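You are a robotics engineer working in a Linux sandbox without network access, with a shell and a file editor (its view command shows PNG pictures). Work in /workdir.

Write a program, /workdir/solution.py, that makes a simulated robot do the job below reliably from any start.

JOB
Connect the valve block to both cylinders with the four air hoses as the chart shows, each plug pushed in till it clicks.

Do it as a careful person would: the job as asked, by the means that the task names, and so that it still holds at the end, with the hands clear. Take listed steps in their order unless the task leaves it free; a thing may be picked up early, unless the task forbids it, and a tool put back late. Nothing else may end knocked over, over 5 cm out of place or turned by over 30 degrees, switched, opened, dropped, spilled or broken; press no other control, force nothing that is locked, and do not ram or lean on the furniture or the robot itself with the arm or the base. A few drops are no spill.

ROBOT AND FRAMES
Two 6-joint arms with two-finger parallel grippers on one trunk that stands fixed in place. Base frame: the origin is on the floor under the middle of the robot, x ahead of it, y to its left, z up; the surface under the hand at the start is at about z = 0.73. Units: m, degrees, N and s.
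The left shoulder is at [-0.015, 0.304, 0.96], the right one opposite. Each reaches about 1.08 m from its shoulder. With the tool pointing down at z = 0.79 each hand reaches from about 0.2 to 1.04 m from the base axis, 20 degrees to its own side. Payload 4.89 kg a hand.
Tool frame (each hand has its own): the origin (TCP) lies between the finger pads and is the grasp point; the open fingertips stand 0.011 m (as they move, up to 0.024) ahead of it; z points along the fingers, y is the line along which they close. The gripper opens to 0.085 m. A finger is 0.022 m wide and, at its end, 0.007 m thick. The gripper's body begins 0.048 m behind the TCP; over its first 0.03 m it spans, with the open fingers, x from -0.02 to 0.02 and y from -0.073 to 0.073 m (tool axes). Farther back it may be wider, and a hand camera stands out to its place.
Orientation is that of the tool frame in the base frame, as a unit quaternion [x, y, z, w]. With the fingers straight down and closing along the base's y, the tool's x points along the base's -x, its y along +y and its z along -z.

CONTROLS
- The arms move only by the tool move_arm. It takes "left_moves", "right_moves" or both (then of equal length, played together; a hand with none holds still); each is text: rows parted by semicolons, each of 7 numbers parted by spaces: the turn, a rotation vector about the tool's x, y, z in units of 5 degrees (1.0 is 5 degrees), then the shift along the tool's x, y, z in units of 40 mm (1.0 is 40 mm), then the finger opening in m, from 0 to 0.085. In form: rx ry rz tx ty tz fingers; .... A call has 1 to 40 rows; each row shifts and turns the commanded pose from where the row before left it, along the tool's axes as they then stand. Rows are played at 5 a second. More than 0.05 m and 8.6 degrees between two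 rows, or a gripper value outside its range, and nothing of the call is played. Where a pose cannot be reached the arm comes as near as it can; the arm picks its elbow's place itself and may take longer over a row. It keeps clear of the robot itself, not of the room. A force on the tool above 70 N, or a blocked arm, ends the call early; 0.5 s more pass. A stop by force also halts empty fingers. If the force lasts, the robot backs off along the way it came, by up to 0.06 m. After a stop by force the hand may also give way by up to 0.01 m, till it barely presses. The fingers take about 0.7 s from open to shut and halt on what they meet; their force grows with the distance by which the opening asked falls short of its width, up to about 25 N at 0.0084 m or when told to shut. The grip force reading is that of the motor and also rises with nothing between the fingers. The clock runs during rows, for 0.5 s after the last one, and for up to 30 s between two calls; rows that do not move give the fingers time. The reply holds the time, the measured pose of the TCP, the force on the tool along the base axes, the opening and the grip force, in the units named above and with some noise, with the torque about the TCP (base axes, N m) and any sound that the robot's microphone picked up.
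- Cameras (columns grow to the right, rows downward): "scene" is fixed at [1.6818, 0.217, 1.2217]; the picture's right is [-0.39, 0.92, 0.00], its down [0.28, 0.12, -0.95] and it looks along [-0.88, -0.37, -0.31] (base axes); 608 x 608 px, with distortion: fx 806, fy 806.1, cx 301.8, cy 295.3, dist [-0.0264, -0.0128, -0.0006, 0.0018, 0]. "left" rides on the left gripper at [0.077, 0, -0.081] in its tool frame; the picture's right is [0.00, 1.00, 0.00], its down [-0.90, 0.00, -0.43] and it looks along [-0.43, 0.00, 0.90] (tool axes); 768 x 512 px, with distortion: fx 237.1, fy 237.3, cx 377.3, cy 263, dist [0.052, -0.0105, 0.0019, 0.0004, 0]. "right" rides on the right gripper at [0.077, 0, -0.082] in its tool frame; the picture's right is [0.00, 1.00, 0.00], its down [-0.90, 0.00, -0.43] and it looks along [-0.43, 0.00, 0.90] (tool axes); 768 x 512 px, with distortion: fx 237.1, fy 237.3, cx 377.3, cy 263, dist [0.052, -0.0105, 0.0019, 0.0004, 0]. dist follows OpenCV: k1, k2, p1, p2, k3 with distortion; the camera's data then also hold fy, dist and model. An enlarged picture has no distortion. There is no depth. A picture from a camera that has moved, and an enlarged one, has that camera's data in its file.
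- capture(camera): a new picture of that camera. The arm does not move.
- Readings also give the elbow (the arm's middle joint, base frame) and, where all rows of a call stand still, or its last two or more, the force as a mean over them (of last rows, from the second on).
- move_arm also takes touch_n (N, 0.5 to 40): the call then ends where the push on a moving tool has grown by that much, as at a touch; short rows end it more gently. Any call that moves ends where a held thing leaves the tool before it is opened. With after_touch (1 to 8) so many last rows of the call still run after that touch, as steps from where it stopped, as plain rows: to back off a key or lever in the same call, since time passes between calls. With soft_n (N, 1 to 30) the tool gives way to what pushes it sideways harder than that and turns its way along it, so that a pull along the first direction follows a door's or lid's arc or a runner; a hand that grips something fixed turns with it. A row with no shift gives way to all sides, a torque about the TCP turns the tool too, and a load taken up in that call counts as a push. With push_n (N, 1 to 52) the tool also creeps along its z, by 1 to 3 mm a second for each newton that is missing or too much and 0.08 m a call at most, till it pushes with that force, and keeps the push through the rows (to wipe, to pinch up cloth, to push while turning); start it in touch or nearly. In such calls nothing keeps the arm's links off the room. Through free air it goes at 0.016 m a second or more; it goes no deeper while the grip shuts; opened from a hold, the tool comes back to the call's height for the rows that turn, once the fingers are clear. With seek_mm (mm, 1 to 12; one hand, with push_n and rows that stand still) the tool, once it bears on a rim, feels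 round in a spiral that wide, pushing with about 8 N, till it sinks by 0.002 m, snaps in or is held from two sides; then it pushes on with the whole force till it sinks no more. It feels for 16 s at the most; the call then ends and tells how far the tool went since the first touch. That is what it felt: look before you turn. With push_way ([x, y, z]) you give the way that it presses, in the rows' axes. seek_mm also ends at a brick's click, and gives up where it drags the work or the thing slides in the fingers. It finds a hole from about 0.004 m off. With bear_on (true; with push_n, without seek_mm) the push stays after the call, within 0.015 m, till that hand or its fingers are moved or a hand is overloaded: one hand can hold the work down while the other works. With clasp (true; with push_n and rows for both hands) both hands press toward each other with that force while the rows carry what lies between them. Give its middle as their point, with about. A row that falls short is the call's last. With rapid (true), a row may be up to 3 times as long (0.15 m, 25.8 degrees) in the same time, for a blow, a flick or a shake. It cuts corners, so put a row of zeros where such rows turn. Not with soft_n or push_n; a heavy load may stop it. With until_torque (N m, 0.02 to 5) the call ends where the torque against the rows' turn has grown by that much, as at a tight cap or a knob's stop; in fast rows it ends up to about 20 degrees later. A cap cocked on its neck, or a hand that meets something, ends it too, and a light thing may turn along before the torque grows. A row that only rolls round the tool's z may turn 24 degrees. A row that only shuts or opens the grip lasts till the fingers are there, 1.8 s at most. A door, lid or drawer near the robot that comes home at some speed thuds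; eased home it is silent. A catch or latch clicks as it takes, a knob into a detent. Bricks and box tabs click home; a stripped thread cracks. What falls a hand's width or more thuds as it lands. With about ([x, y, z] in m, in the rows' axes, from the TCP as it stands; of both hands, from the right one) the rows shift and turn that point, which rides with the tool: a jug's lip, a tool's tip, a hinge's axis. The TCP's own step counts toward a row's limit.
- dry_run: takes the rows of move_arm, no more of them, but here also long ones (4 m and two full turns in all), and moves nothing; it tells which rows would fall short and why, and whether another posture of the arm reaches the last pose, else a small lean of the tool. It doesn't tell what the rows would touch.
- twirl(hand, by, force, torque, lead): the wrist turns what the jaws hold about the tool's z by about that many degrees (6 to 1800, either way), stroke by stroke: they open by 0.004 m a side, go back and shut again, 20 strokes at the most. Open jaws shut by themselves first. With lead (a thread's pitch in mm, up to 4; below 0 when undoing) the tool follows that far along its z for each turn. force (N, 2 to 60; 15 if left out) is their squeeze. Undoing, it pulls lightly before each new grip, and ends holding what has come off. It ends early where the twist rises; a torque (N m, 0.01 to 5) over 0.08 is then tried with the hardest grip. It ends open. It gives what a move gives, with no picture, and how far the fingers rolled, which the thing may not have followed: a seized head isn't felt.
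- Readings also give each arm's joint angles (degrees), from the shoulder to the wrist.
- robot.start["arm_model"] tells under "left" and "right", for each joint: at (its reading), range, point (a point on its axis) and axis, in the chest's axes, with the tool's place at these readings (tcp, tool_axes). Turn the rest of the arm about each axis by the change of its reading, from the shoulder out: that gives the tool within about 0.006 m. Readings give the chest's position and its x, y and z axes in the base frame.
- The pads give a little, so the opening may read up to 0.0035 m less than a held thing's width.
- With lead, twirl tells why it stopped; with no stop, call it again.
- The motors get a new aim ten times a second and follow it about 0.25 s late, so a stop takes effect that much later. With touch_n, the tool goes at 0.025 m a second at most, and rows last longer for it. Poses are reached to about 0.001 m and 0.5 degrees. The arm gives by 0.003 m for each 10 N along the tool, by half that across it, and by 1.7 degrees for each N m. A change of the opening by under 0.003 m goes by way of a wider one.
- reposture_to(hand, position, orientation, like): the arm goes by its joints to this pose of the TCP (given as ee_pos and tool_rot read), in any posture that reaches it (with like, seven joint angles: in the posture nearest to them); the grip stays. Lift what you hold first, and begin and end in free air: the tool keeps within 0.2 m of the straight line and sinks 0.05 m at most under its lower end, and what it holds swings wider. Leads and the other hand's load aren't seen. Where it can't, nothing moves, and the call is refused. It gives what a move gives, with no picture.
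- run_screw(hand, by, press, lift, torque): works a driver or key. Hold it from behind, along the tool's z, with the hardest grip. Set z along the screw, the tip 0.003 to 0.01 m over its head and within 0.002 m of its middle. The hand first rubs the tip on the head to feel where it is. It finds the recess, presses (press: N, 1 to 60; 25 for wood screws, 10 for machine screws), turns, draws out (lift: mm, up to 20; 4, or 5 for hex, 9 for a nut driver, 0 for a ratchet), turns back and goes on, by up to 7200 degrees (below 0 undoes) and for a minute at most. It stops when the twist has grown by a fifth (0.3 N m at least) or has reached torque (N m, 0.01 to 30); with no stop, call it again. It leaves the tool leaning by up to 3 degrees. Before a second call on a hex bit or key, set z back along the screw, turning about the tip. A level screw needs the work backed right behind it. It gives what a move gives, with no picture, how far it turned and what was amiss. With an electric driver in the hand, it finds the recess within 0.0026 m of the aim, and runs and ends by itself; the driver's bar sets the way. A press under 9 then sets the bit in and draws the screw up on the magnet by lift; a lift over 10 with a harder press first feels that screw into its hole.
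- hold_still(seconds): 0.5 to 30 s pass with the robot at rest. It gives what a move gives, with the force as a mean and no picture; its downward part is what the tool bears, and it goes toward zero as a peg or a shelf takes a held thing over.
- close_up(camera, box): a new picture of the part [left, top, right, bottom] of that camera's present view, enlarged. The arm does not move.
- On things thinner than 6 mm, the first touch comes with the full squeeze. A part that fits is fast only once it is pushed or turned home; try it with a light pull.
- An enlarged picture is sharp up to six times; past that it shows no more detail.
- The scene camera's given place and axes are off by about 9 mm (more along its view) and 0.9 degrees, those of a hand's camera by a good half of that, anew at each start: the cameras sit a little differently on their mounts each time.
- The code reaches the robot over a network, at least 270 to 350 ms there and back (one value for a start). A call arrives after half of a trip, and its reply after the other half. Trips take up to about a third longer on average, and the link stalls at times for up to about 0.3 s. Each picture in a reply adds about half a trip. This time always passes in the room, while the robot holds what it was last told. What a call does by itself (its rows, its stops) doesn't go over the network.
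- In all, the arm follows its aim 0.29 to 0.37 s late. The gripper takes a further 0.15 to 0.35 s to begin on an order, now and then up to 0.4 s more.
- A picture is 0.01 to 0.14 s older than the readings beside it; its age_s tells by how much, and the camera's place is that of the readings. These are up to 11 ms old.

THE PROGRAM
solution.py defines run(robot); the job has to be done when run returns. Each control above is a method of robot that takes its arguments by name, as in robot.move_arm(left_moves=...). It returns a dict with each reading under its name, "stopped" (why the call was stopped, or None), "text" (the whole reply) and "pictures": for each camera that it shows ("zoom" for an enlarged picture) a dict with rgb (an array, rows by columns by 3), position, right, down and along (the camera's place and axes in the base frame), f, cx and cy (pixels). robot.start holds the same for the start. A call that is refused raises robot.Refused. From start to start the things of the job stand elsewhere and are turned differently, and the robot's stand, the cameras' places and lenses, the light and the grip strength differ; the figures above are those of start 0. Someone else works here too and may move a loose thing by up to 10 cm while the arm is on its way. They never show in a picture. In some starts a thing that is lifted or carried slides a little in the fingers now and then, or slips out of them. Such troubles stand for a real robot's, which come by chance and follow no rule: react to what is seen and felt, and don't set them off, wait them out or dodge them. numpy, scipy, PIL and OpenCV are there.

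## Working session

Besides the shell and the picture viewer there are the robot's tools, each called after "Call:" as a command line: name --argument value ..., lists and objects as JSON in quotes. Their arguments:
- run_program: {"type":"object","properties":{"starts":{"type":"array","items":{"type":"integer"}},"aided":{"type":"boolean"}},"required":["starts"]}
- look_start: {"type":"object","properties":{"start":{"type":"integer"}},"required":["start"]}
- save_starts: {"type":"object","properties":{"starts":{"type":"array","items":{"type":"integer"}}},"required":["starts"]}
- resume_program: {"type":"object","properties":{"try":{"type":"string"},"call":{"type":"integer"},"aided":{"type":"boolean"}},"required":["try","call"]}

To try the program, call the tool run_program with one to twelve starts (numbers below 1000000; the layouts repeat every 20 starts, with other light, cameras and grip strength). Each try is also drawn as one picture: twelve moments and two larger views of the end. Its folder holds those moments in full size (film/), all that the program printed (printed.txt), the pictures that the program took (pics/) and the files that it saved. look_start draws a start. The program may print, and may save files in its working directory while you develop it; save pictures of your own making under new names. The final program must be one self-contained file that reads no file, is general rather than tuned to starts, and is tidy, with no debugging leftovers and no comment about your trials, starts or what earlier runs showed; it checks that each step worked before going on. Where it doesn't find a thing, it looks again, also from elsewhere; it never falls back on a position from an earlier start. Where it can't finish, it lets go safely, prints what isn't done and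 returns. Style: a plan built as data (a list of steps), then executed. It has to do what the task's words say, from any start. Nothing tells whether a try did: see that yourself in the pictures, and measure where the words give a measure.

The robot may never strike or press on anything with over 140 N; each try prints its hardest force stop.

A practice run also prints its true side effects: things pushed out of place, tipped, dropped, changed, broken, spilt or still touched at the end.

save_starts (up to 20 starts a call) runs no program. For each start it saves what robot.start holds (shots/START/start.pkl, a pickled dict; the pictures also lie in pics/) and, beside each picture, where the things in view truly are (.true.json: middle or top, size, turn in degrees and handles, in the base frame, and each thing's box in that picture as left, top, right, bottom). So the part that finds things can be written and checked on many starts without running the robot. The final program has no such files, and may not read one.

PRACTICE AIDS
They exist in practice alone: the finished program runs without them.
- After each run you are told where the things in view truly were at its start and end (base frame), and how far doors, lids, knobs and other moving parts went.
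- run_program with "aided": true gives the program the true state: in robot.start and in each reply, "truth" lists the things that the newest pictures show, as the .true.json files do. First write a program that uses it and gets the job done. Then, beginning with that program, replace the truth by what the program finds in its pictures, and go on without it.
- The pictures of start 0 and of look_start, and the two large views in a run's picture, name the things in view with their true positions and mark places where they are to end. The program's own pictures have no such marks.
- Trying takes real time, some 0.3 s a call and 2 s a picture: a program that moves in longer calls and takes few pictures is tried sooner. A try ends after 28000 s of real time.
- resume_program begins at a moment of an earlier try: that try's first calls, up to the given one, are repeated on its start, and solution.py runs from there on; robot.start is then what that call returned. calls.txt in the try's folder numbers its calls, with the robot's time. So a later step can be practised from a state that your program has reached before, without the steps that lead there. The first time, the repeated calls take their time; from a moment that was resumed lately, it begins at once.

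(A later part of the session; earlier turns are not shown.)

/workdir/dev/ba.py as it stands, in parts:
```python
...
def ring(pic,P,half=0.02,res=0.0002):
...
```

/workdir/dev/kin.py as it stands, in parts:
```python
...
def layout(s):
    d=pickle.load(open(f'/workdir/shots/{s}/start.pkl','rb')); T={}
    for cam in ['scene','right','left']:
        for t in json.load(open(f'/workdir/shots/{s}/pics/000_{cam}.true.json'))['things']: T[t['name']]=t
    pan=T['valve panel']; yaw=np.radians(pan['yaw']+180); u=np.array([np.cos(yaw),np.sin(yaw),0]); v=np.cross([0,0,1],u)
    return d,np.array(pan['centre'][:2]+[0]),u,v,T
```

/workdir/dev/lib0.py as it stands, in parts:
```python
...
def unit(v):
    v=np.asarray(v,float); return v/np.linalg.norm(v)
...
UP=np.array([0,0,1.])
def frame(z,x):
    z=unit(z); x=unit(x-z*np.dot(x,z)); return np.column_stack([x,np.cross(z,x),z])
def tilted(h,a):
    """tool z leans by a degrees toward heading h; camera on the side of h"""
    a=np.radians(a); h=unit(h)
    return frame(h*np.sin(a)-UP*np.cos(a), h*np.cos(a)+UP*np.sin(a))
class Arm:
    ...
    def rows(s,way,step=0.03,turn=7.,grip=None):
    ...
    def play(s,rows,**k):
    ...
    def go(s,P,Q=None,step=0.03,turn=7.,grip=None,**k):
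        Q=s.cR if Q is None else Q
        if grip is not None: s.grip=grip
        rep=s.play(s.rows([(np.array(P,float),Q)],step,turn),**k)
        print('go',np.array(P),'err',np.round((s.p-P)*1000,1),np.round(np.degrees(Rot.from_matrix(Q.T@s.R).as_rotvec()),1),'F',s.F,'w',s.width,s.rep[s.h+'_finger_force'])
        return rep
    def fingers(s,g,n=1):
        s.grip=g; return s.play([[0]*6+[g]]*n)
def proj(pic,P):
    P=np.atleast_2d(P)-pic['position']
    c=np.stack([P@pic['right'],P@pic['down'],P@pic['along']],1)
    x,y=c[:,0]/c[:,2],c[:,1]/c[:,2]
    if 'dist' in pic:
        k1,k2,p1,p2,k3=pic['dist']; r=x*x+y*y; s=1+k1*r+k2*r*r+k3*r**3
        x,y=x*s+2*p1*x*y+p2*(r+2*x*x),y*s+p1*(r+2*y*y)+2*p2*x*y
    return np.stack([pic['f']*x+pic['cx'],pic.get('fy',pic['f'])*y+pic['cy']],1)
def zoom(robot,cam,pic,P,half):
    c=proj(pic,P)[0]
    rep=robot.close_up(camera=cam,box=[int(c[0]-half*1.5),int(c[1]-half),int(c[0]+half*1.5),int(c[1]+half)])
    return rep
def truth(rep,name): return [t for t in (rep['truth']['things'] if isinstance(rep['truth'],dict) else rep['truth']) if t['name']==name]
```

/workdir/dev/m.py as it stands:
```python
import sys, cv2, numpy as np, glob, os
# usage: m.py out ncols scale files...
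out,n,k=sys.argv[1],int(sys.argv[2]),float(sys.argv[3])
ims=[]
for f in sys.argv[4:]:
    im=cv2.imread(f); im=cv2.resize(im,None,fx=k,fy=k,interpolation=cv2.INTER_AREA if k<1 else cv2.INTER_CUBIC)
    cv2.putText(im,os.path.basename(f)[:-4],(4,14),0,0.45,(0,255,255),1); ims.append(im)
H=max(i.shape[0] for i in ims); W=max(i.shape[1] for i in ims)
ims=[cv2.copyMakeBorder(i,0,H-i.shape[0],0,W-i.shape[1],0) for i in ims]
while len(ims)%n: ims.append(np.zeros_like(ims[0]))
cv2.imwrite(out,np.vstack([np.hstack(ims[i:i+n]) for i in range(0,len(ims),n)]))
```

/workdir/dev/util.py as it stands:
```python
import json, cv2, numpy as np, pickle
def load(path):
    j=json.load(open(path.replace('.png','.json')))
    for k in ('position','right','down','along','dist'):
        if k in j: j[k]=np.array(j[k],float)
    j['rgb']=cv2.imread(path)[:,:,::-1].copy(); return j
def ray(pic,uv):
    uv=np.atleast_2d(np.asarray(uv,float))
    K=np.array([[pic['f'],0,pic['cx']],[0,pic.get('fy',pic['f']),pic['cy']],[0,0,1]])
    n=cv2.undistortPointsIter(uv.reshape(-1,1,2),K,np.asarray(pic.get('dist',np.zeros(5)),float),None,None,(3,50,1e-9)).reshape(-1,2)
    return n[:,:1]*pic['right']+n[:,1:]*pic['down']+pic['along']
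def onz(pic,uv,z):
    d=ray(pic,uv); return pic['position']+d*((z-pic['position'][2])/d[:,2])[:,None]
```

Call:
resume_program --try "runs/005_start1" --call 15 --aided true

```text
start 1: the program ran to its end; ended at 116 s after 54 calls; force stops 0; side effects: ap red b is still touched; picture: runs/006_start1/film.png
truly, at the start (base frame, m): red air hose middle [0.75, 0.401, 0.744]; red hose plug middle [0.845, 0.498, 0.747], turned 160.0 degrees; red hose plug middle [0.655, 0.304, 0.747], turned -56.0 degrees; blue air hose middle [0.718, 0.433, 0.744]; blue hose plug middle [0.812, 0.53, 0.747], turned -55.0 degrees; blue hose plug middle [0.623, 0.336, 0.747], turned 174.0 degrees; yellow air hose middle [0.466, 0.175, 0.744]; yellow hose plug middle [0.561, 0.272, 0.747], turned -175.0 degrees; yellow hose plug middle [0.372, 0.078, 0.747], turned -55.0 degrees; white air hose middle [0.499, 0.144, 0.744]; white hose plug middle [0.593, 0.241, 0.747], turned -49.0 degrees; white hose plug middle [0.404, 0.047, 0.747], turned 150.0 degrees; hose chart middle [0.816, 0.078, 0.903], turned -136.0 degrees; hose kit board middle [0.659, 0.239, 0.735], turned -134.0 degrees; valve panel middle [0.7, 0.199, 0.762], turned -134.0 degrees
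truly, at the end (base frame, m): red air hose middle [0.801, 0.286, 0.812]; red hose plug middle [0.812, 0.389, 0.75], turned -137.0 degrees; red hose plug middle [0.742, 0.237, 0.814], turned 137.0 degrees; blue air hose middle [0.718, 0.433, 0.744]; blue hose plug middle [0.812, 0.53, 0.747], turned -41.0 degrees; blue hose plug middle [0.623, 0.336, 0.747], turned 126.0 degrees; yellow air hose middle [0.466, 0.175, 0.744]; yellow hose plug middle [0.561, 0.272, 0.747], turned -40.0 degrees; yellow hose plug middle [0.372, 0.078, 0.747], turned 8.0 degrees; white air hose middle [0.499, 0.144, 0.744]; white hose plug middle [0.593, 0.241, 0.747], turned -36.0 degrees; white hose plug middle [0.404, 0.047, 0.747], turned 121.0 degrees; valve panel middle [0.7, 0.199, 0.762], turned -134.0 degrees; hose kit board middle [0.659, 0.239, 0.735], turned -134.0 degrees; hose chart middle [0.816, 0.078, 0.903], turned -136.0 degrees; data button middle [0.948, 0.594, 0.751], turned -135.0 degrees
PROBE 0 0 0 tip uvz [-0.6  1.6 -0.8] F [ 0.5 -0.6 -1. ] None 26.5 6.8
PROBE 1 0 0 tip uvz [ 0.3 -0.6 -2.6] F [-0.8 -1.9 -0.2] None 31.5 8.0
PROBE 2 0 0 tip uvz [ 2.4 -0.1 -0.9] F [ 0.1 -0.   1.8] None 36.4 9.6
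PROBE 3 0 0 tip uvz [ 3.2  0.1 -0.8] F [ 0.4 -1.4  1.9] None 41.2 8.4
PROBE -1 0 0 tip uvz [ 0.1 -0.5 -7.4] F [ 1.9 -1.2 -2.6] None 46.6 7.9
PROBE -2 0 0 tip uvz [-2.8  1.  -0.7] F [ 0.1 -0.1 -0.5] None 52.0 9.1
PROBE 0 1 0 tip uvz [ 0.4 -0.6 -6.3] F [ 0.1 -1.8 -3.3] None 57.3 9.1
PROBE 0 2 0 tip uvz [-1.5  3.3 -0.8] F [ 0.1 -0.   0. ] None 62.7 8.6
PROBE 0 3 0 tip uvz [-0.1  3.1 -0.8] F [ 0.6  0.3 -0.2] None 67.6 6.6
PROBE 0 -1 0 tip uvz [ 0.3 -0.6 -2.8] F [-0.1  0.3 -0.5] None 72.7 9.5
PROBE 0 -2 0 tip uvz [ 0.9 -3.  -0.7] F [-0.2 -0.8  1.5] None 77.5 9.3
PROBE 0 -3 0 tip uvz [-1.3 -2.5 -0.7] F [-0.4 -1.   0.8] None 82.4 8.1
PROBE 6 0 0 tip uvz [ 7.1 -0.3 -0.8] F [ 0.1 -0.4 -0.2] None 87.1 6.6
PROBE 0 0 5 tip uvz [ 0.1 -0.3 -6.1] F [ 0.6 -0.8 -4.1] None 92.5 9.7
PROBE 0 0 -5 tip uvz [ 0.2 -0.3 -2.6] F [ 0.5 -1.9 -1. ] None 98.2 11.2
PROBE 0 0 10 tip uvz [ 0.   0.2 -2.5] F [ 2.  -2.9 -0.7] None 103.6 10.3
PROBE 0 0 5 tip uvz [-0.2  0.2 -6. ] F [-0.2 -0.7 -2.9] None 109.2 12.1
PROBE 0 0 10 tip uvz [-0.3  0.1 -4.8] F [ 0.9 -1.1 -0.8] None 114.9 10.8
```

```bash
cd /workdir; cat > dev/e5.py <<'E'
def run(robot):
    hand='left'
    L=Arm(robot,hand); L.grip=0.0
    c=np.array([0.7,0.199,0]); yaw=np.radians(46)
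    u=np.array([np.cos(yaw),np.sin(yaw),0]); v=np.cross(UP,u)
    R2=tilted(v,-45); tip=np.array([0.015,0.0002,0.0411])
    hole=np.array([0.7274,0.2469,0.8087])+R2@tip; hole[2]=0.784
    def mv(P,R,**k): return L.play(L.rows([(P-R@tip,R)],k.pop('step',0.01)),**k)
    pic=robot.capture(camera=hand)['pictures'][hand]
    for du,dv,ax,ang,F in [(3,0,u,0,6),(0,3,u,0,6),(0,-4,u,0,6),(-4,4,u,0,6),(0,3,u,8,6),(0,-3,u,-8,6),(0,3,u,15,6),(0,2,u,8,22)]:
        R=Rot.from_rotvec(ax*np.radians(ang)).as_matrix()@R2
        P=hole+(u*du+v*dv)/1000
        t=time.time()
        mv(P+UP*0.003,R)
        rep=L.play([[0]*6+[0.0]]*5,push_n=F,seek_mm=7,push_way=list(R.T@-UP))
        e=L.p+L.R@tip-hole
        print('PROBE',du,dv,ang,'tip uvz',np.round([e@u*1000,e@v*1000,e[2]*1000],1),'F',np.round([L.F@u,L.F@v,L.F[2]],1),rep.get('heard'),rep['time'],round(time.time()-t,1),rep.get('the left tool went since the first touch'),rep['stopped'][29:90])
        if rep.get('heard'): break
        mv(L.p+L.R@tip+UP*0.015,R)
        if ang: zoom(robot,hand,pic,hole+UP*0.021,50)
    p=L.p.copy()
    for k in range(3):
        L.go(L.cp+UP*0.001); print((L.p-p)*1000)
E
cat dev/lib0.py dev/e5.py > solution.py
```

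```text
(no output)
```

Call:
resume_program --try "runs/005_start1" --call 15

```text
start 1: the program crashed; ended at 72 s after 12 calls; force stops 0; side effects: ap red b is still touched; picture: runs/007_start1/film.png
truly, at the start (base frame, m): red air hose middle [0.75, 0.401, 0.744]; red hose plug middle [0.845, 0.498, 0.747], turned 160.0 degrees; red hose plug middle [0.655, 0.304, 0.747], turned -56.0 degrees; blue air hose middle [0.718, 0.433, 0.744]; blue hose plug middle [0.812, 0.53, 0.747], turned -55.0 degrees; blue hose plug middle [0.623, 0.336, 0.747], turned 174.0 degrees; yellow air hose middle [0.466, 0.175, 0.744]; yellow hose plug middle [0.561, 0.272, 0.747], turned -175.0 degrees; yellow hose plug middle [0.372, 0.078, 0.747], turned -55.0 degrees; white air hose middle [0.499, 0.144, 0.744]; white hose plug middle [0.593, 0.241, 0.747], turned -49.0 degrees; white hose plug middle [0.404, 0.047, 0.747], turned 150.0 degrees; hose chart middle [0.816, 0.078, 0.903], turned -136.0 degrees; hose kit board middle [0.659, 0.239, 0.735], turned -134.0 degrees; valve panel middle [0.7, 0.199, 0.762], turned -134.0 degrees
truly, at the end (base frame, m): red air hose middle [0.784, 0.286, 0.819]; red hose plug middle [0.776, 0.389, 0.755], turned -106.0 degrees; red hose plug middle [0.739, 0.237, 0.806], turned 136.0 degrees; blue air hose middle [0.718, 0.433, 0.744]; blue hose plug middle [0.812, 0.53, 0.747], turned -44.0 degrees; blue hose plug middle [0.623, 0.336, 0.747], turned 141.0 degrees; yellow air hose middle [0.466, 0.175, 0.744]; yellow hose plug middle [0.561, 0.272, 0.747], turned 145.0 degrees; yellow hose plug middle [0.372, 0.078, 0.747], turned -45.0 degrees; white air hose middle [0.499, 0.144, 0.744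]; white hose plug middle [0.593, 0.241, 0.747], turned -38.0 degrees; white hose plug middle [0.404, 0.047, 0.747], turned 123.0 degrees; valve panel middle [0.7, 0.199, 0.762], turned -134.0 degrees; hose kit board middle [0.659, 0.239, 0.735], turned -134.0 degrees; hose chart middle [0.816, 0.078, 0.903], turned -136.0 degrees; data button middle [0.948, 0.594, 0.751], turned -135.0 degrees
PROBE 3 0 0 tip uvz [ 0.3 -1.2 -8.7] F [0.2 1.5 1.3] None 31.0 19.9 [-0.0013, -0.003, -0.0075]  it sank and bears again, or is held from two sides; the comm
PROBE 0 3 0 tip uvz [-0.1 -0.7 -8.1] F [-0.  -0.4  0.1] None 40.3 19.8 [0.0023, -0.0023, -0.0077]  it sank and bears again, or is held from two sides; the comm
PROBE 0 -4 0 tip uvz [ 0.1 -0.6 -8.4] F [0.  0.1 0.4] None 50.9 24.6 [-0.0029, 0.0024, -0.0074]  it sank and bears again, or is held from two sides; the comm
Traceback (most recent call last):
  File "solution.py", line 82, in run
    print('PROBE',du,dv,ang,'tip uvz',np.round([e@u*1000,e@v*1000,e[2]*1000],1),'F',np.round([L.F@u,L.F@v,L.F[2]],1),rep.get('heard'),rep['time'],round(time.time()-t,1),rep.get('the left tool went since the first touch'),rep['stopped'][29:90])
                                                                                                                                                                                                                             ~~~~~~~~~~~~~~^^^^^^^
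TypeError: 'NoneType' object is not subscriptable
```

```bash
cd /workdir; sed -i "s/\[(3,0,u,0,6),(0,3,u,0,6),(0,-4,u,0,6),(-4,4,u,0,6),/[(-4,4,u,0,6),/; s/rep\['stopped'\]\[29:90\]/rep['text'].split('chest axes')[1][52:]/" dev/e5.py; cat dev/lib0.py dev/e5.py > solution.py
```

```text
(no output)
```

Call:
resume_program --try "runs/005_start1" --call 15

```text
start 1: the program ran to its end; ended at 88 s after 21 calls; force stops 0; side effects: ap red b is still touched; picture: runs/008_start1/film.png
truly, at the start (base frame, m): red air hose middle [0.75, 0.401, 0.744]; red hose plug middle [0.845, 0.498, 0.747], turned 160.0 degrees; red hose plug middle [0.655, 0.304, 0.747], turned -56.0 degrees; blue air hose middle [0.718, 0.433, 0.744]; blue hose plug middle [0.812, 0.53, 0.747], turned -55.0 degrees; blue hose plug middle [0.623, 0.336, 0.747], turned 174.0 degrees; yellow air hose middle [0.466, 0.175, 0.744]; yellow hose plug middle [0.561, 0.272, 0.747], turned -175.0 degrees; yellow hose plug middle [0.372, 0.078, 0.747], turned -55.0 degrees; white air hose middle [0.499, 0.144, 0.744]; white hose plug middle [0.593, 0.241, 0.747], turned -49.0 degrees; white hose plug middle [0.404, 0.047, 0.747], turned 150.0 degrees; hose chart middle [0.816, 0.078, 0.903], turned -136.0 degrees; hose kit board middle [0.659, 0.239, 0.735], turned -134.0 degrees; valve panel middle [0.7, 0.199, 0.762], turned -134.0 degrees
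truly, at the end (base frame, m): red air hose middle [0.792, 0.287, 0.806]; red hose plug middle [0.78, 0.392, 0.751], turned -114.0 degrees; red hose plug middle [0.742, 0.233, 0.794], turned 136.0 degrees; blue air hose middle [0.718, 0.433, 0.744]; blue hose plug middle [0.812, 0.53, 0.747], turned -41.0 degrees; blue hose plug middle [0.623, 0.336, 0.747], turned 122.0 degrees; yellow air hose middle [0.466, 0.175, 0.744]; yellow hose plug middle [0.561, 0.272, 0.747], turned -49.0 degrees; yellow hose plug middle [0.372, 0.078, 0.747], turned -44.0 degrees; white air hose middle [0.499, 0.144, 0.744]; white hose plug middle [0.593, 0.241, 0.747], turned -34.0 degrees; white hose plug middle [0.404, 0.047, 0.747], turned 139.0 degrees; valve panel middle [0.7, 0.199, 0.762], turned -134.0 degrees; hose kit board middle [0.659, 0.239, 0.735], turned -134.0 degrees; hose chart middle [0.816, 0.078, 0.903], turned -136.0 degrees; data button middle [0.948, 0.594, 0.751], turned -135.0 degrees
PROBE -4 4 0 tip uvz [ 0.3 -1.1 -8.5] F [0.2 1.7 1.1] None 43.3 52.6 [0.0068, -0.0007, -0.0076] ]
stopped in row 5 (left hand): it sank and bears again, or is held from two sides; the commanded pose is now the measured one
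PROBE 0 3 8 tip uvz [ 0.1 -0.7 -7.1] F [ 0.6 -0.9  0.7] None 52.5 17.4 [0.0027, -0.0017, -0.0061] ]
stopped in row 5 (left hand): it sank and bears again, or is held from two sides; the commanded pose is now the measured one
PROBE 0 -3 -8 tip uvz [ 0.5 -1.8 -6.8] F [-0.2 -0.2 -1. ] None 61.1 15.8 [-0.0017, 0.0011, -0.0056]  -0.0001, 1.0]]
stopped in row 5 (left hand): it sank and bears again, or is held from two sides; the commanded pose is now the measured one
PROBE 0 3 15 tip uvz [ 0.5 -0.6 -5.1] F [-0.6  0.1  0.9] None 76.2 34.1 [0.0019, -0.0003, -0.004]  -0.0001, 1.0]]
stopped in row 5 (left hand): it sank and bears again, or is held from two sides; the commanded pose is now the measured one
PROBE 0 2 8 tip uvz [  0.4  -0.1 -13.9] F [0.2 0.9 1.4] snap 84.8 22.3 [-0.0012, 0.001, -0.0132] 0, 1.0]]
heard: snap
stopped in row 5 (left hand): it sank and bears again, or is held from two sides; the commanded pose is now the measured one
go [0.7296 0.2452 0.8119] err [ 0.2  0.  -0.8] [ 0.1  0.2 -0.1] F [-2.9  1.  -1.4] w 0.0141 20.3
[0.2 0.  0.2]
go [0.7296 0.2452 0.8129] err [ 0.1  0.  -1.8] [-0.   0.3 -0. ] F [-0.4  1.1 -6.2] w 0.0141 20.9
[0.1 0.  0.2]
go [0.7296 0.2452 0.8139] err [ 0.3 -0.2 -2.5] [ 0.   0.5 -0.1] F [-2.5  1.1 -9.2] w 0.0141 20.7
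[ 0.3 -0.2  0.5]
```

```bash
cd /workdir
cat > dev/e6.py <<'E'
def plugs(rep,col):
    P=[np.array(t['centre']) for t in truth(rep,col+' hose plug')]
    H=[np.array(k) for k in truth(rep,col+' air hose')[0]['corners']]
    return [(p,unit(p-min(H,key=lambda h:np.linalg.norm(h-p)))) for p in P]
def run(robot):
    hand='left'
    L=Arm(robot,hand); L.grip=0.0
    c=np.array([0.7,0.199,0]); yaw=np.radians(46)
    u=np.array([np.cos(yaw),np.sin(yaw),0]); v=np.cross(UP,u); B=np.array([u,v,UP])
    W=lambda a,b,z: c+u*a+v*b+UP*z
    sp=robot.capture(camera='scene')['pictures']['scene']
    def shot(): return zoom(robot,'scene',sp,W(0.13,0.04,0.82),75)
    def show(rep):
        print([(t['centre'],t['tilt']) for t in truth(rep,'red hose plug')],truth(rep,'red air hose')[0])
        for p,d in plugs(rep,'red'): print('   plug',B@(p-c),B@d)
    L.fingers(0.03)
    L.go(L.cp+v*0.04+UP*0.04); L.go(L.cp+UP*0.08)
    rep=shot()
    ray=unit(W(0,0.1,0.98)-sp['position']); h=unit(ray*[1,1,0])
    for R in (tilted(np.cross(h,UP),0),tilted(-h,0)):
        L.go(W(0,0.1,0.93),R); zoom(robot,'scene',sp,L.p+UP*0.075,55); print('POSE',L.p,L.R.tolist())
    rep=robot.capture(camera='scene'); show(rep)
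    p,d=min(plugs(rep,'red'),key=lambda e:e[0][2])
    w=unit(UP-d*d[2]); a=np.radians(45)
    R=frame(d*np.sin(a)-w*np.cos(a),d*np.cos(a)+w*np.sin(a))
    g=p+d*(0.010-0.0287)+w*0.0185
    L.go(g+UP*0.12,R)
    L.go(g-R[:,2]*0.04,R); shot(); show(robot.capture(camera=hand))
    L.go(g,R,step=0.01); shot(); show(robot.capture(camera=hand))
    L.fingers(0); print(L.width)
    tip=L.R.T@(p+d*0.023-L.p)
    L.go(L.cp+UP*0.05); shot()
    R2=tilted(v,-45); port=W(0.1495,-0.0425,0.784)
    L.go(W(0.17,0.04,0.86),R2); shot()
    L.go(port+UP*0.02-R2@tip,R2);L.go(port+UP*0.003-R2@tip,R2); shot()
    rep=L.play([[0]*6+[0.0]]*5,push_n=22,seek_mm=7,push_way=list(R2.T@-UP)); print(rep['stopped'],rep.get('heard'),rep.get('the left tool went since the first touch'))
    L.fingers(0.03)
    L.go(L.cp+v*0.04+UP*0.04); L.go(L.cp+UP*0.08); shot()
E
cat dev/lib0.py dev/e6.py > solution.py
```

```text
(no output)
```

Call:
resume_program --try "runs/005_start1" --call 21 --aided true

```text
start 1: the program ran to its end; ended at 75 s after 30 calls; force stops 0; side effects: none; picture: runs/009_start1/film.png
truly, at the start (base frame, m): red air hose middle [0.75, 0.401, 0.744]; red hose plug middle [0.845, 0.498, 0.747], turned 160.0 degrees; red hose plug middle [0.655, 0.304, 0.747], turned -56.0 degrees; blue air hose middle [0.718, 0.433, 0.744]; blue hose plug middle [0.812, 0.53, 0.747], turned -55.0 degrees; blue hose plug middle [0.623, 0.336, 0.747], turned 174.0 degrees; yellow air hose middle [0.466, 0.175, 0.744]; yellow hose plug middle [0.561, 0.272, 0.747], turned -175.0 degrees; yellow hose plug middle [0.372, 0.078, 0.747], turned -55.0 degrees; white air hose middle [0.499, 0.144, 0.744]; white hose plug middle [0.593, 0.241, 0.747], turned -49.0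 degrees; white hose plug middle [0.404, 0.047, 0.747], turned 150.0 degrees; hose chart middle [0.816, 0.078, 0.903], turned -136.0 degrees; hose kit board middle [0.659, 0.239, 0.735], turned -134.0 degrees; valve panel middle [0.7, 0.199, 0.762], turned -134.0 degrees
truly, at the end (base frame, m): red air hose middle [0.801, 0.241, 0.859]; red hose plug middle [0.835, 0.277, 0.794], turned -75.0 degrees; red hose plug middle [0.741, 0.234, 0.794], turned 136.0 degrees; blue air hose middle [0.718, 0.433, 0.744]; blue hose plug middle [0.812, 0.53, 0.747], turned -41.0 degrees; blue hose plug middle [0.623, 0.336, 0.747], turned 137.0 degrees; yellow air hose middle [0.466, 0.175, 0.744]; yellow hose plug middle [0.561, 0.272, 0.747], turned -43.0 degrees; yellow hose plug middle [0.372, 0.078, 0.747], turned -49.0 degrees; white air hose middle [0.499, 0.144, 0.744]; white hose plug middle [0.593, 0.241, 0.747], turned -36.0 degrees; white hose plug middle [0.404, 0.047, 0.747], turned 128.0 degrees; valve panel middle [0.7, 0.199, 0.762], turned -134.0 degrees; hose kit board middle [0.659, 0.239, 0.735], turned -134.0 degrees; hose chart middle [0.816, 0.078, 0.903], turned -136.0 degrees; data button middle [0.948, 0.594, 0.751], turned -135.0 degrees
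66666597, 0.9739811780438538, 0.0019878964532163684], [0.00022821771970459815, 0.0019878964532163684, -0.999997998090178]]
go [0.6281 0.2685 0.93  ] err [ 0.6 -0.3 -1.3] [ 0.1 -0.1 -0.2] F [-0.4 -0.9  0.2] w 0.0302 0.0
POSE [0.6287 0.2682 0.9287] [[0.22468510885230913, 0.9744301696232296, -0.0015640933701817489], [0.9744301696232296, -0.22468710641727746, -0.0012444829752531667], [-0.0015640933701817489, -0.0012444829752531667, -0.999998002435032]]
[([0.783, 0.392, 0.751], 67), ([0.741, 0.234, 0.794], 1)] {'name': 'red air hose', 'centre': [0.791, 0.287, 0.807], 'corners': [[0.81, 0.344, 0.776], [0.794, 0.375, 0.759], [0.741, 0.234, 0.825], [0.771, 0.239, 0.837]], 'top_z': 0.841}
   plug [0.1965 0.0744 0.751 ] [ 0.2107  0.9059 -0.3675]
   plug [ 0.0537 -0.0052  0.794 ] [ 0.  0. -1.]
go [0.7888 0.3831 0.8951] err [ 1.1 -0.7  0.2] [ 0.   0.2 -0.1] F [ 0.5  0.4 -0.5] w 0.0302 0.0
go [0.7974 0.3697 0.8118] err [-1.4  0.4  1.1] [-0.1  0.3 -0.1] F [ 0.  -0.7  0.3] w 0.0302 0.0
[([0.783, 0.392, 0.751], 67), ([0.741, 0.234, 0.794], 1)] {'name': 'red air hose', 'centre': [0.791, 0.287, 0.807], 'corners': [[0.81, 0.344, 0.776], [0.794, 0.375, 0.759], [0.741, 0.234, 0.825], [0.771, 0.239, 0.837]], 'top_z': 0.841}
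   plug [0.1965 0.0744 0.751 ] [ 0.2107  0.9059 -0.3675]
   plug [ 0.0537 -0.0052  0.794 ] [ 0.  0. -1.]
go [0.7888 0.3831 0.7751] err [-0.1  0.8  0.6] [-0.1  0.3 -0.1] F [ 0.1  0.1 -1. ] w 0.0302 0.0
[([0.783, 0.392, 0.751], 67), ([0.741, 0.234, 0.794], 1)] {'name': 'red air hose', 'centre': [0.791, 0.287, 0.807], 'corners': [[0.81, 0.344, 0.776], [0.794, 0.375, 0.759], [0.741, 0.234, 0.825], [0.771, 0.239, 0.837]], 'top_z': 0.841}
   plug [0.1965 0.0744 0.751 ] [ 0.2107  0.9059 -0.3675]
   plug [ 0.0537 -0.0052  0.794 ] [ 0.  0. -1.]
0.0151
go [0.7888 0.3831 0.8251] err [-0.9  1.  -0.2] [-0.   0.1 -0.1] F [ 0.5 -0.3  0. ] w 0.0151 20.7
go [0.7893 0.3491 0.86  ] err [-0.  -1.  -0.7] [-0.2  0.1 -0.1] F [-0.6 -0.4 -0.6] w 0.0151 20.7
go [0.8206 0.291  0.8452] err [ 1.3  2.1 -0.7] [-0.1  0.2  0. ] F [ 0.2  0.6 -0.1] w 0.0151 20.8
go [0.8206 0.291  0.8282] err [ 0.8  1.2 -0.6] [ 0.   0.2 -0. ] F [-0.9  0.1 -0.3] w 0.0151 21.2
stopped in row 5 (left hand): it sank and bears again, or is held from two sides; the commanded pose is now the measured one snap [-0.0007, -0.0015, -0.0166]
go [0.7912 0.3188 0.8477] err [-0.4 -1.4 -1.7] [ 0. -0.  0.] F [-0.3 -0.1 -0.4] w 0.0296 0.1
go [0.7912 0.3188 0.9277] err [-0.8  0.4  0.1] [0. 0. 0.] F [-0.3 -0.2 -0.7] w 0.0296 0.1
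```

```bash
cd /workdir; ls runs/009_start1/pics/*zoom.png | tr '\n' ' '; python3 dev/m.py dev/o.png 3 0.9 runs/009_start1/pics/*zoom.png
```

```text
runs/009_start1/pics/034_zoom.png runs/009_start1/pics/037_zoom.png runs/009_start1/pics/040_zoom.png runs/009_start1/pics/044_zoom.png runs/009_start1/pics/048_zoom.png runs/009_start1/pics/053_zoom.png runs/009_start1/pics/055_zoom.png runs/009_start1/pics/059_zoom.png runs/009_start1/pics/065_zoom.png 
```

View /workdir/dev/o.png

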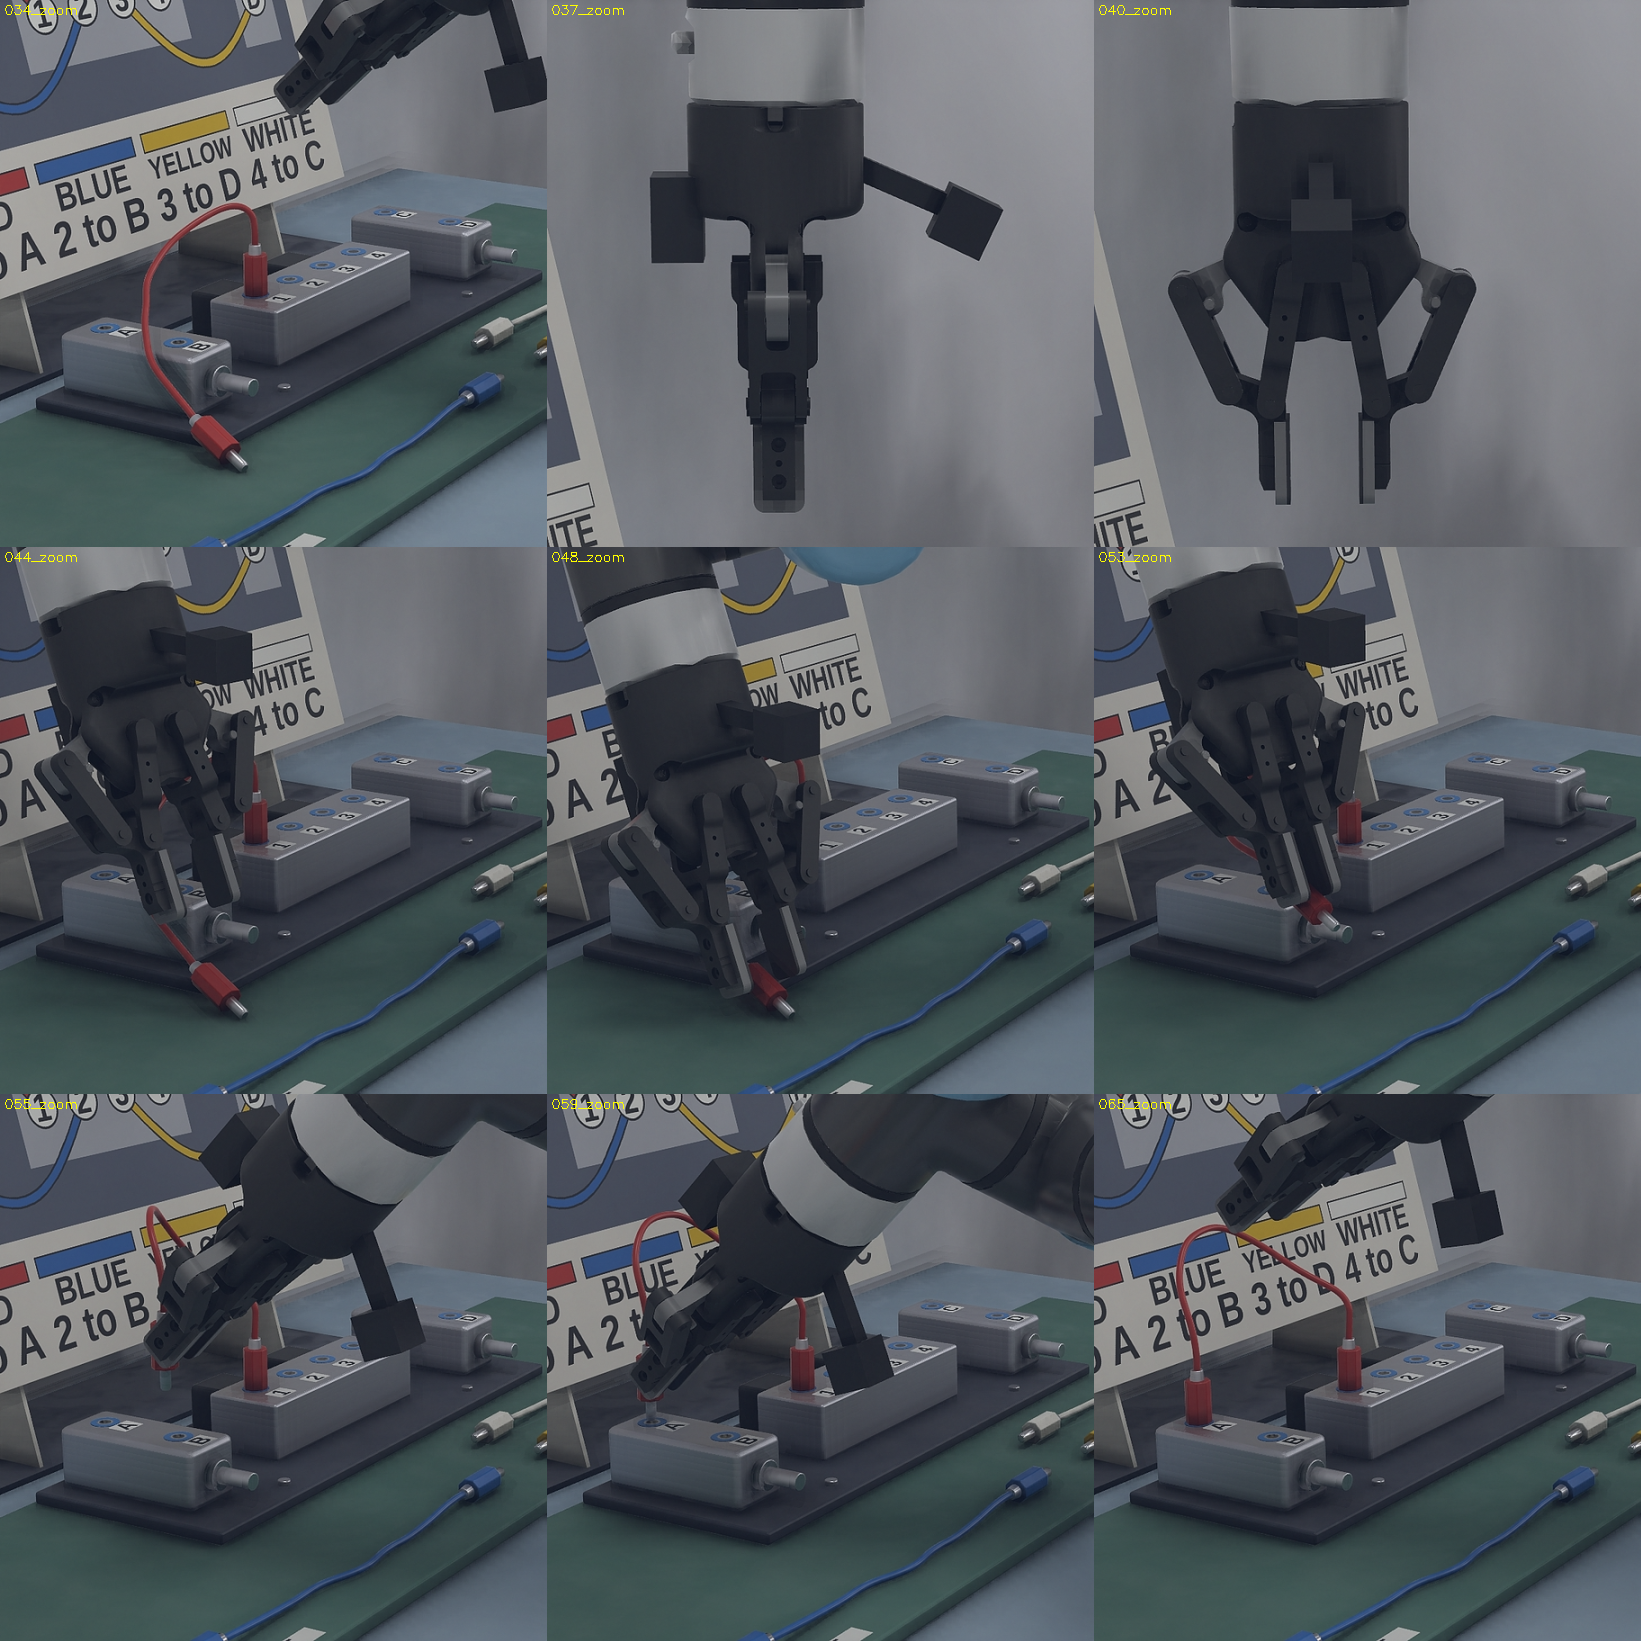

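```bash
cd /workdir
cat > dev/g2.py <<'E'
import sys,glob; sys.path.insert(0,'dev')
from util import *; from lib0 import *; from kin import layout; from ba import fix,ring
from scipy.optimize import least_squares
import itertools
def pat(x):
    a,b,va,vb,vv=x
    return np.array([(a,va,0),(a,vb,0),(1.5*b,vv,0),(.5*b,vv,0),(-.5*b,vv,0),(-1.5*b,vv,0),(-a,va,0),(-a,vb,0)])
for s,run,hand in ((1,'004_start1','left'),(0,'004_start0','right')):
    d,c,u,v,T=layout(s); B=np.array([u,v,UP])
    pics=[load(f) for f in sorted(glob.glob(f'runs/{run}/pics/*_{hand}.png'))[1:]]
    P0=c+UP*.784+pat([.15,.036,-.0425,.0115,-.0055])@B
    obs=[(i,j,r) for i,p in enumerate(pics) for j in range(8) for r in [ring(p,P0[j])] if r is not None]
    def W(x,L): return c+x[7:10]+L@Rot.from_rotvec([0,0,x[10]]).apply(B)
    for free in (0,1):
        def res(x):
            F=[fix(p,x[:6+free]) for p in pics]; P=W(x,pat([.15,x[11],x[12],x[13],-.0055]))
            return np.concatenate([proj(F[i],P[j])[0]-r for i,j,r in obs])
        r=least_squares(res,np.r_[np.zeros(9),.784,0,.036,-.0425,.0115],x_scale=0.01); x=r.x
        print('rms %.3f'%np.sqrt(np.mean(r.fun**2)),'rot',np.degrees(x[:3]),'t',x[3:6]*1000,'f',x[6],'pan',x[7:10]*1000,x[11:]*1000)
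    for p in pics:
        uv=proj(p,W(x,np.array([[0,.128,-.044],[.22,0.03,-.044],[-.22,0.03,-.044],[0.036,-0.018,0]]))).astype(int)
        print([p['rgb'][b-1:b+2,a-1:a+2].mean((0,1)).round().astype(int).tolist() if 0<a<767 and 0<b<511 else None for a,b in uv])
    if s==1:
        out=[]
        for i in (2,6):
            p=fix(pics[i],x[:7]); k=3; im=cv2.resize(p['rgb'][:,:,::-1],None,fx=k,fy=k,interpolation=cv2.INTER_CUBIC)
            boxes=[(-.36,.36,-.072,.188,-.054,-.044),(-.17,.17,-.067,.067,-.044,-.036),(-.075,.075,-.0235,.0265,-.036,0),(.132,.168,-.0605,.0345,-.036,0),(.145,.155,.0345,.066,-.023,-.013),(.02,.052,-.0595,-.0235,-.036,-.008),(-.052,-.02,-.0595,-.0235,-.036,-.008)]
            for b in boxes:
                C=np.array(list(itertools.product(b[:2],b[2:4],b[4:])))
                for m,n in itertools.combinations(range(8),2):
                    if (C[m]!=C[n]).sum()==1:
                        uv=(proj(p,W(x,np.linspace(C[m],C[n],20)))+0.5)*k-0.5
                        cv2.polylines(im,[uv.astype(np.int32)],False,(0,255,255),1)
            uv=proj(p,W(x,np.array([[0.05,0.01,-.02]])))[0]*k; a,b=int(uv[0]),int(uv[1])
            out.append(im[max(0,b-260):max(0,b-260)+520,max(0,a-700):max(0,a-700)+1400])
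        cv2.imwrite('dev/o.png',np.vstack(out))
E
python3 dev/g2.py
```

```text
rms 0.187 rot [ 0.0727 -0.1345 -0.0796] t [-0.9871  1.3982  6.001 ] f 0.7860970927747788 pan [  0.4216  -0.2177 785.343 ] [ 36.0162 -42.5123  11.5515]
rms 0.186 rot [ 0.0723 -0.133  -0.0814] t [-0.9924  1.3954  5.8978] f 0.0006113015695611347 pan [  0.4229  -0.2223 785.3302] [ 36.0136 -42.5128  11.5523]
[[62, 83, 81], [67, 90, 87], [72, 97, 95], [126, 129, 139]]
[[61, 82, 81], [70, 94, 91], [73, 96, 95], [158, 160, 171]]
[[58, 78, 77], [66, 88, 85], [89, 91, 96], [120, 122, 131]]
[[69, 94, 91], [48, 51, 59], [73, 98, 95], [137, 139, 150]]
[[73, 98, 95], None, [183, 186, 194], [140, 142, 152]]
[[61, 83, 82], [84, 87, 94], [76, 102, 99], [135, 137, 148]]
[[64, 87, 85], [73, 99, 95], [72, 98, 94], [116, 119, 129]]
rms 0.159 rot [-0.6666 -0.5248  0.1919] t [ 2.5056 -2.4267 -1.6559] f 10.218935548339793 pan [  1.6148   0.1624 783.7913] [ 36.0043 -42.5614  11.4523]
rms 0.158 rot [-0.6698 -0.521   0.1862] t [ 2.4939 -2.4491 -1.9338] f 0.0015760297673552183 pan [  1.608    0.1502 783.7485] [ 36.0007 -42.5595  11.4562]
[[77, 103, 101], [78, 104, 101], [75, 99, 97], [134, 136, 148]]
[[77, 101, 100], [83, 112, 107], [78, 103, 101], [186, 188, 201]]
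[[64, 84, 84], [74, 99, 95], [71, 93, 91], [162, 163, 174]]
[[66, 86, 86], [76, 102, 99], [73, 96, 94], [167, 169, 180]]
[[73, 97, 94], None, [116, 122, 128], [128, 129, 139]]
[[73, 96, 94], [72, 98, 95], [69, 91, 90], [133, 134, 145]]
[[74, 97, 96], [74, 100, 97], [67, 89, 88], [121, 122, 133]]
```

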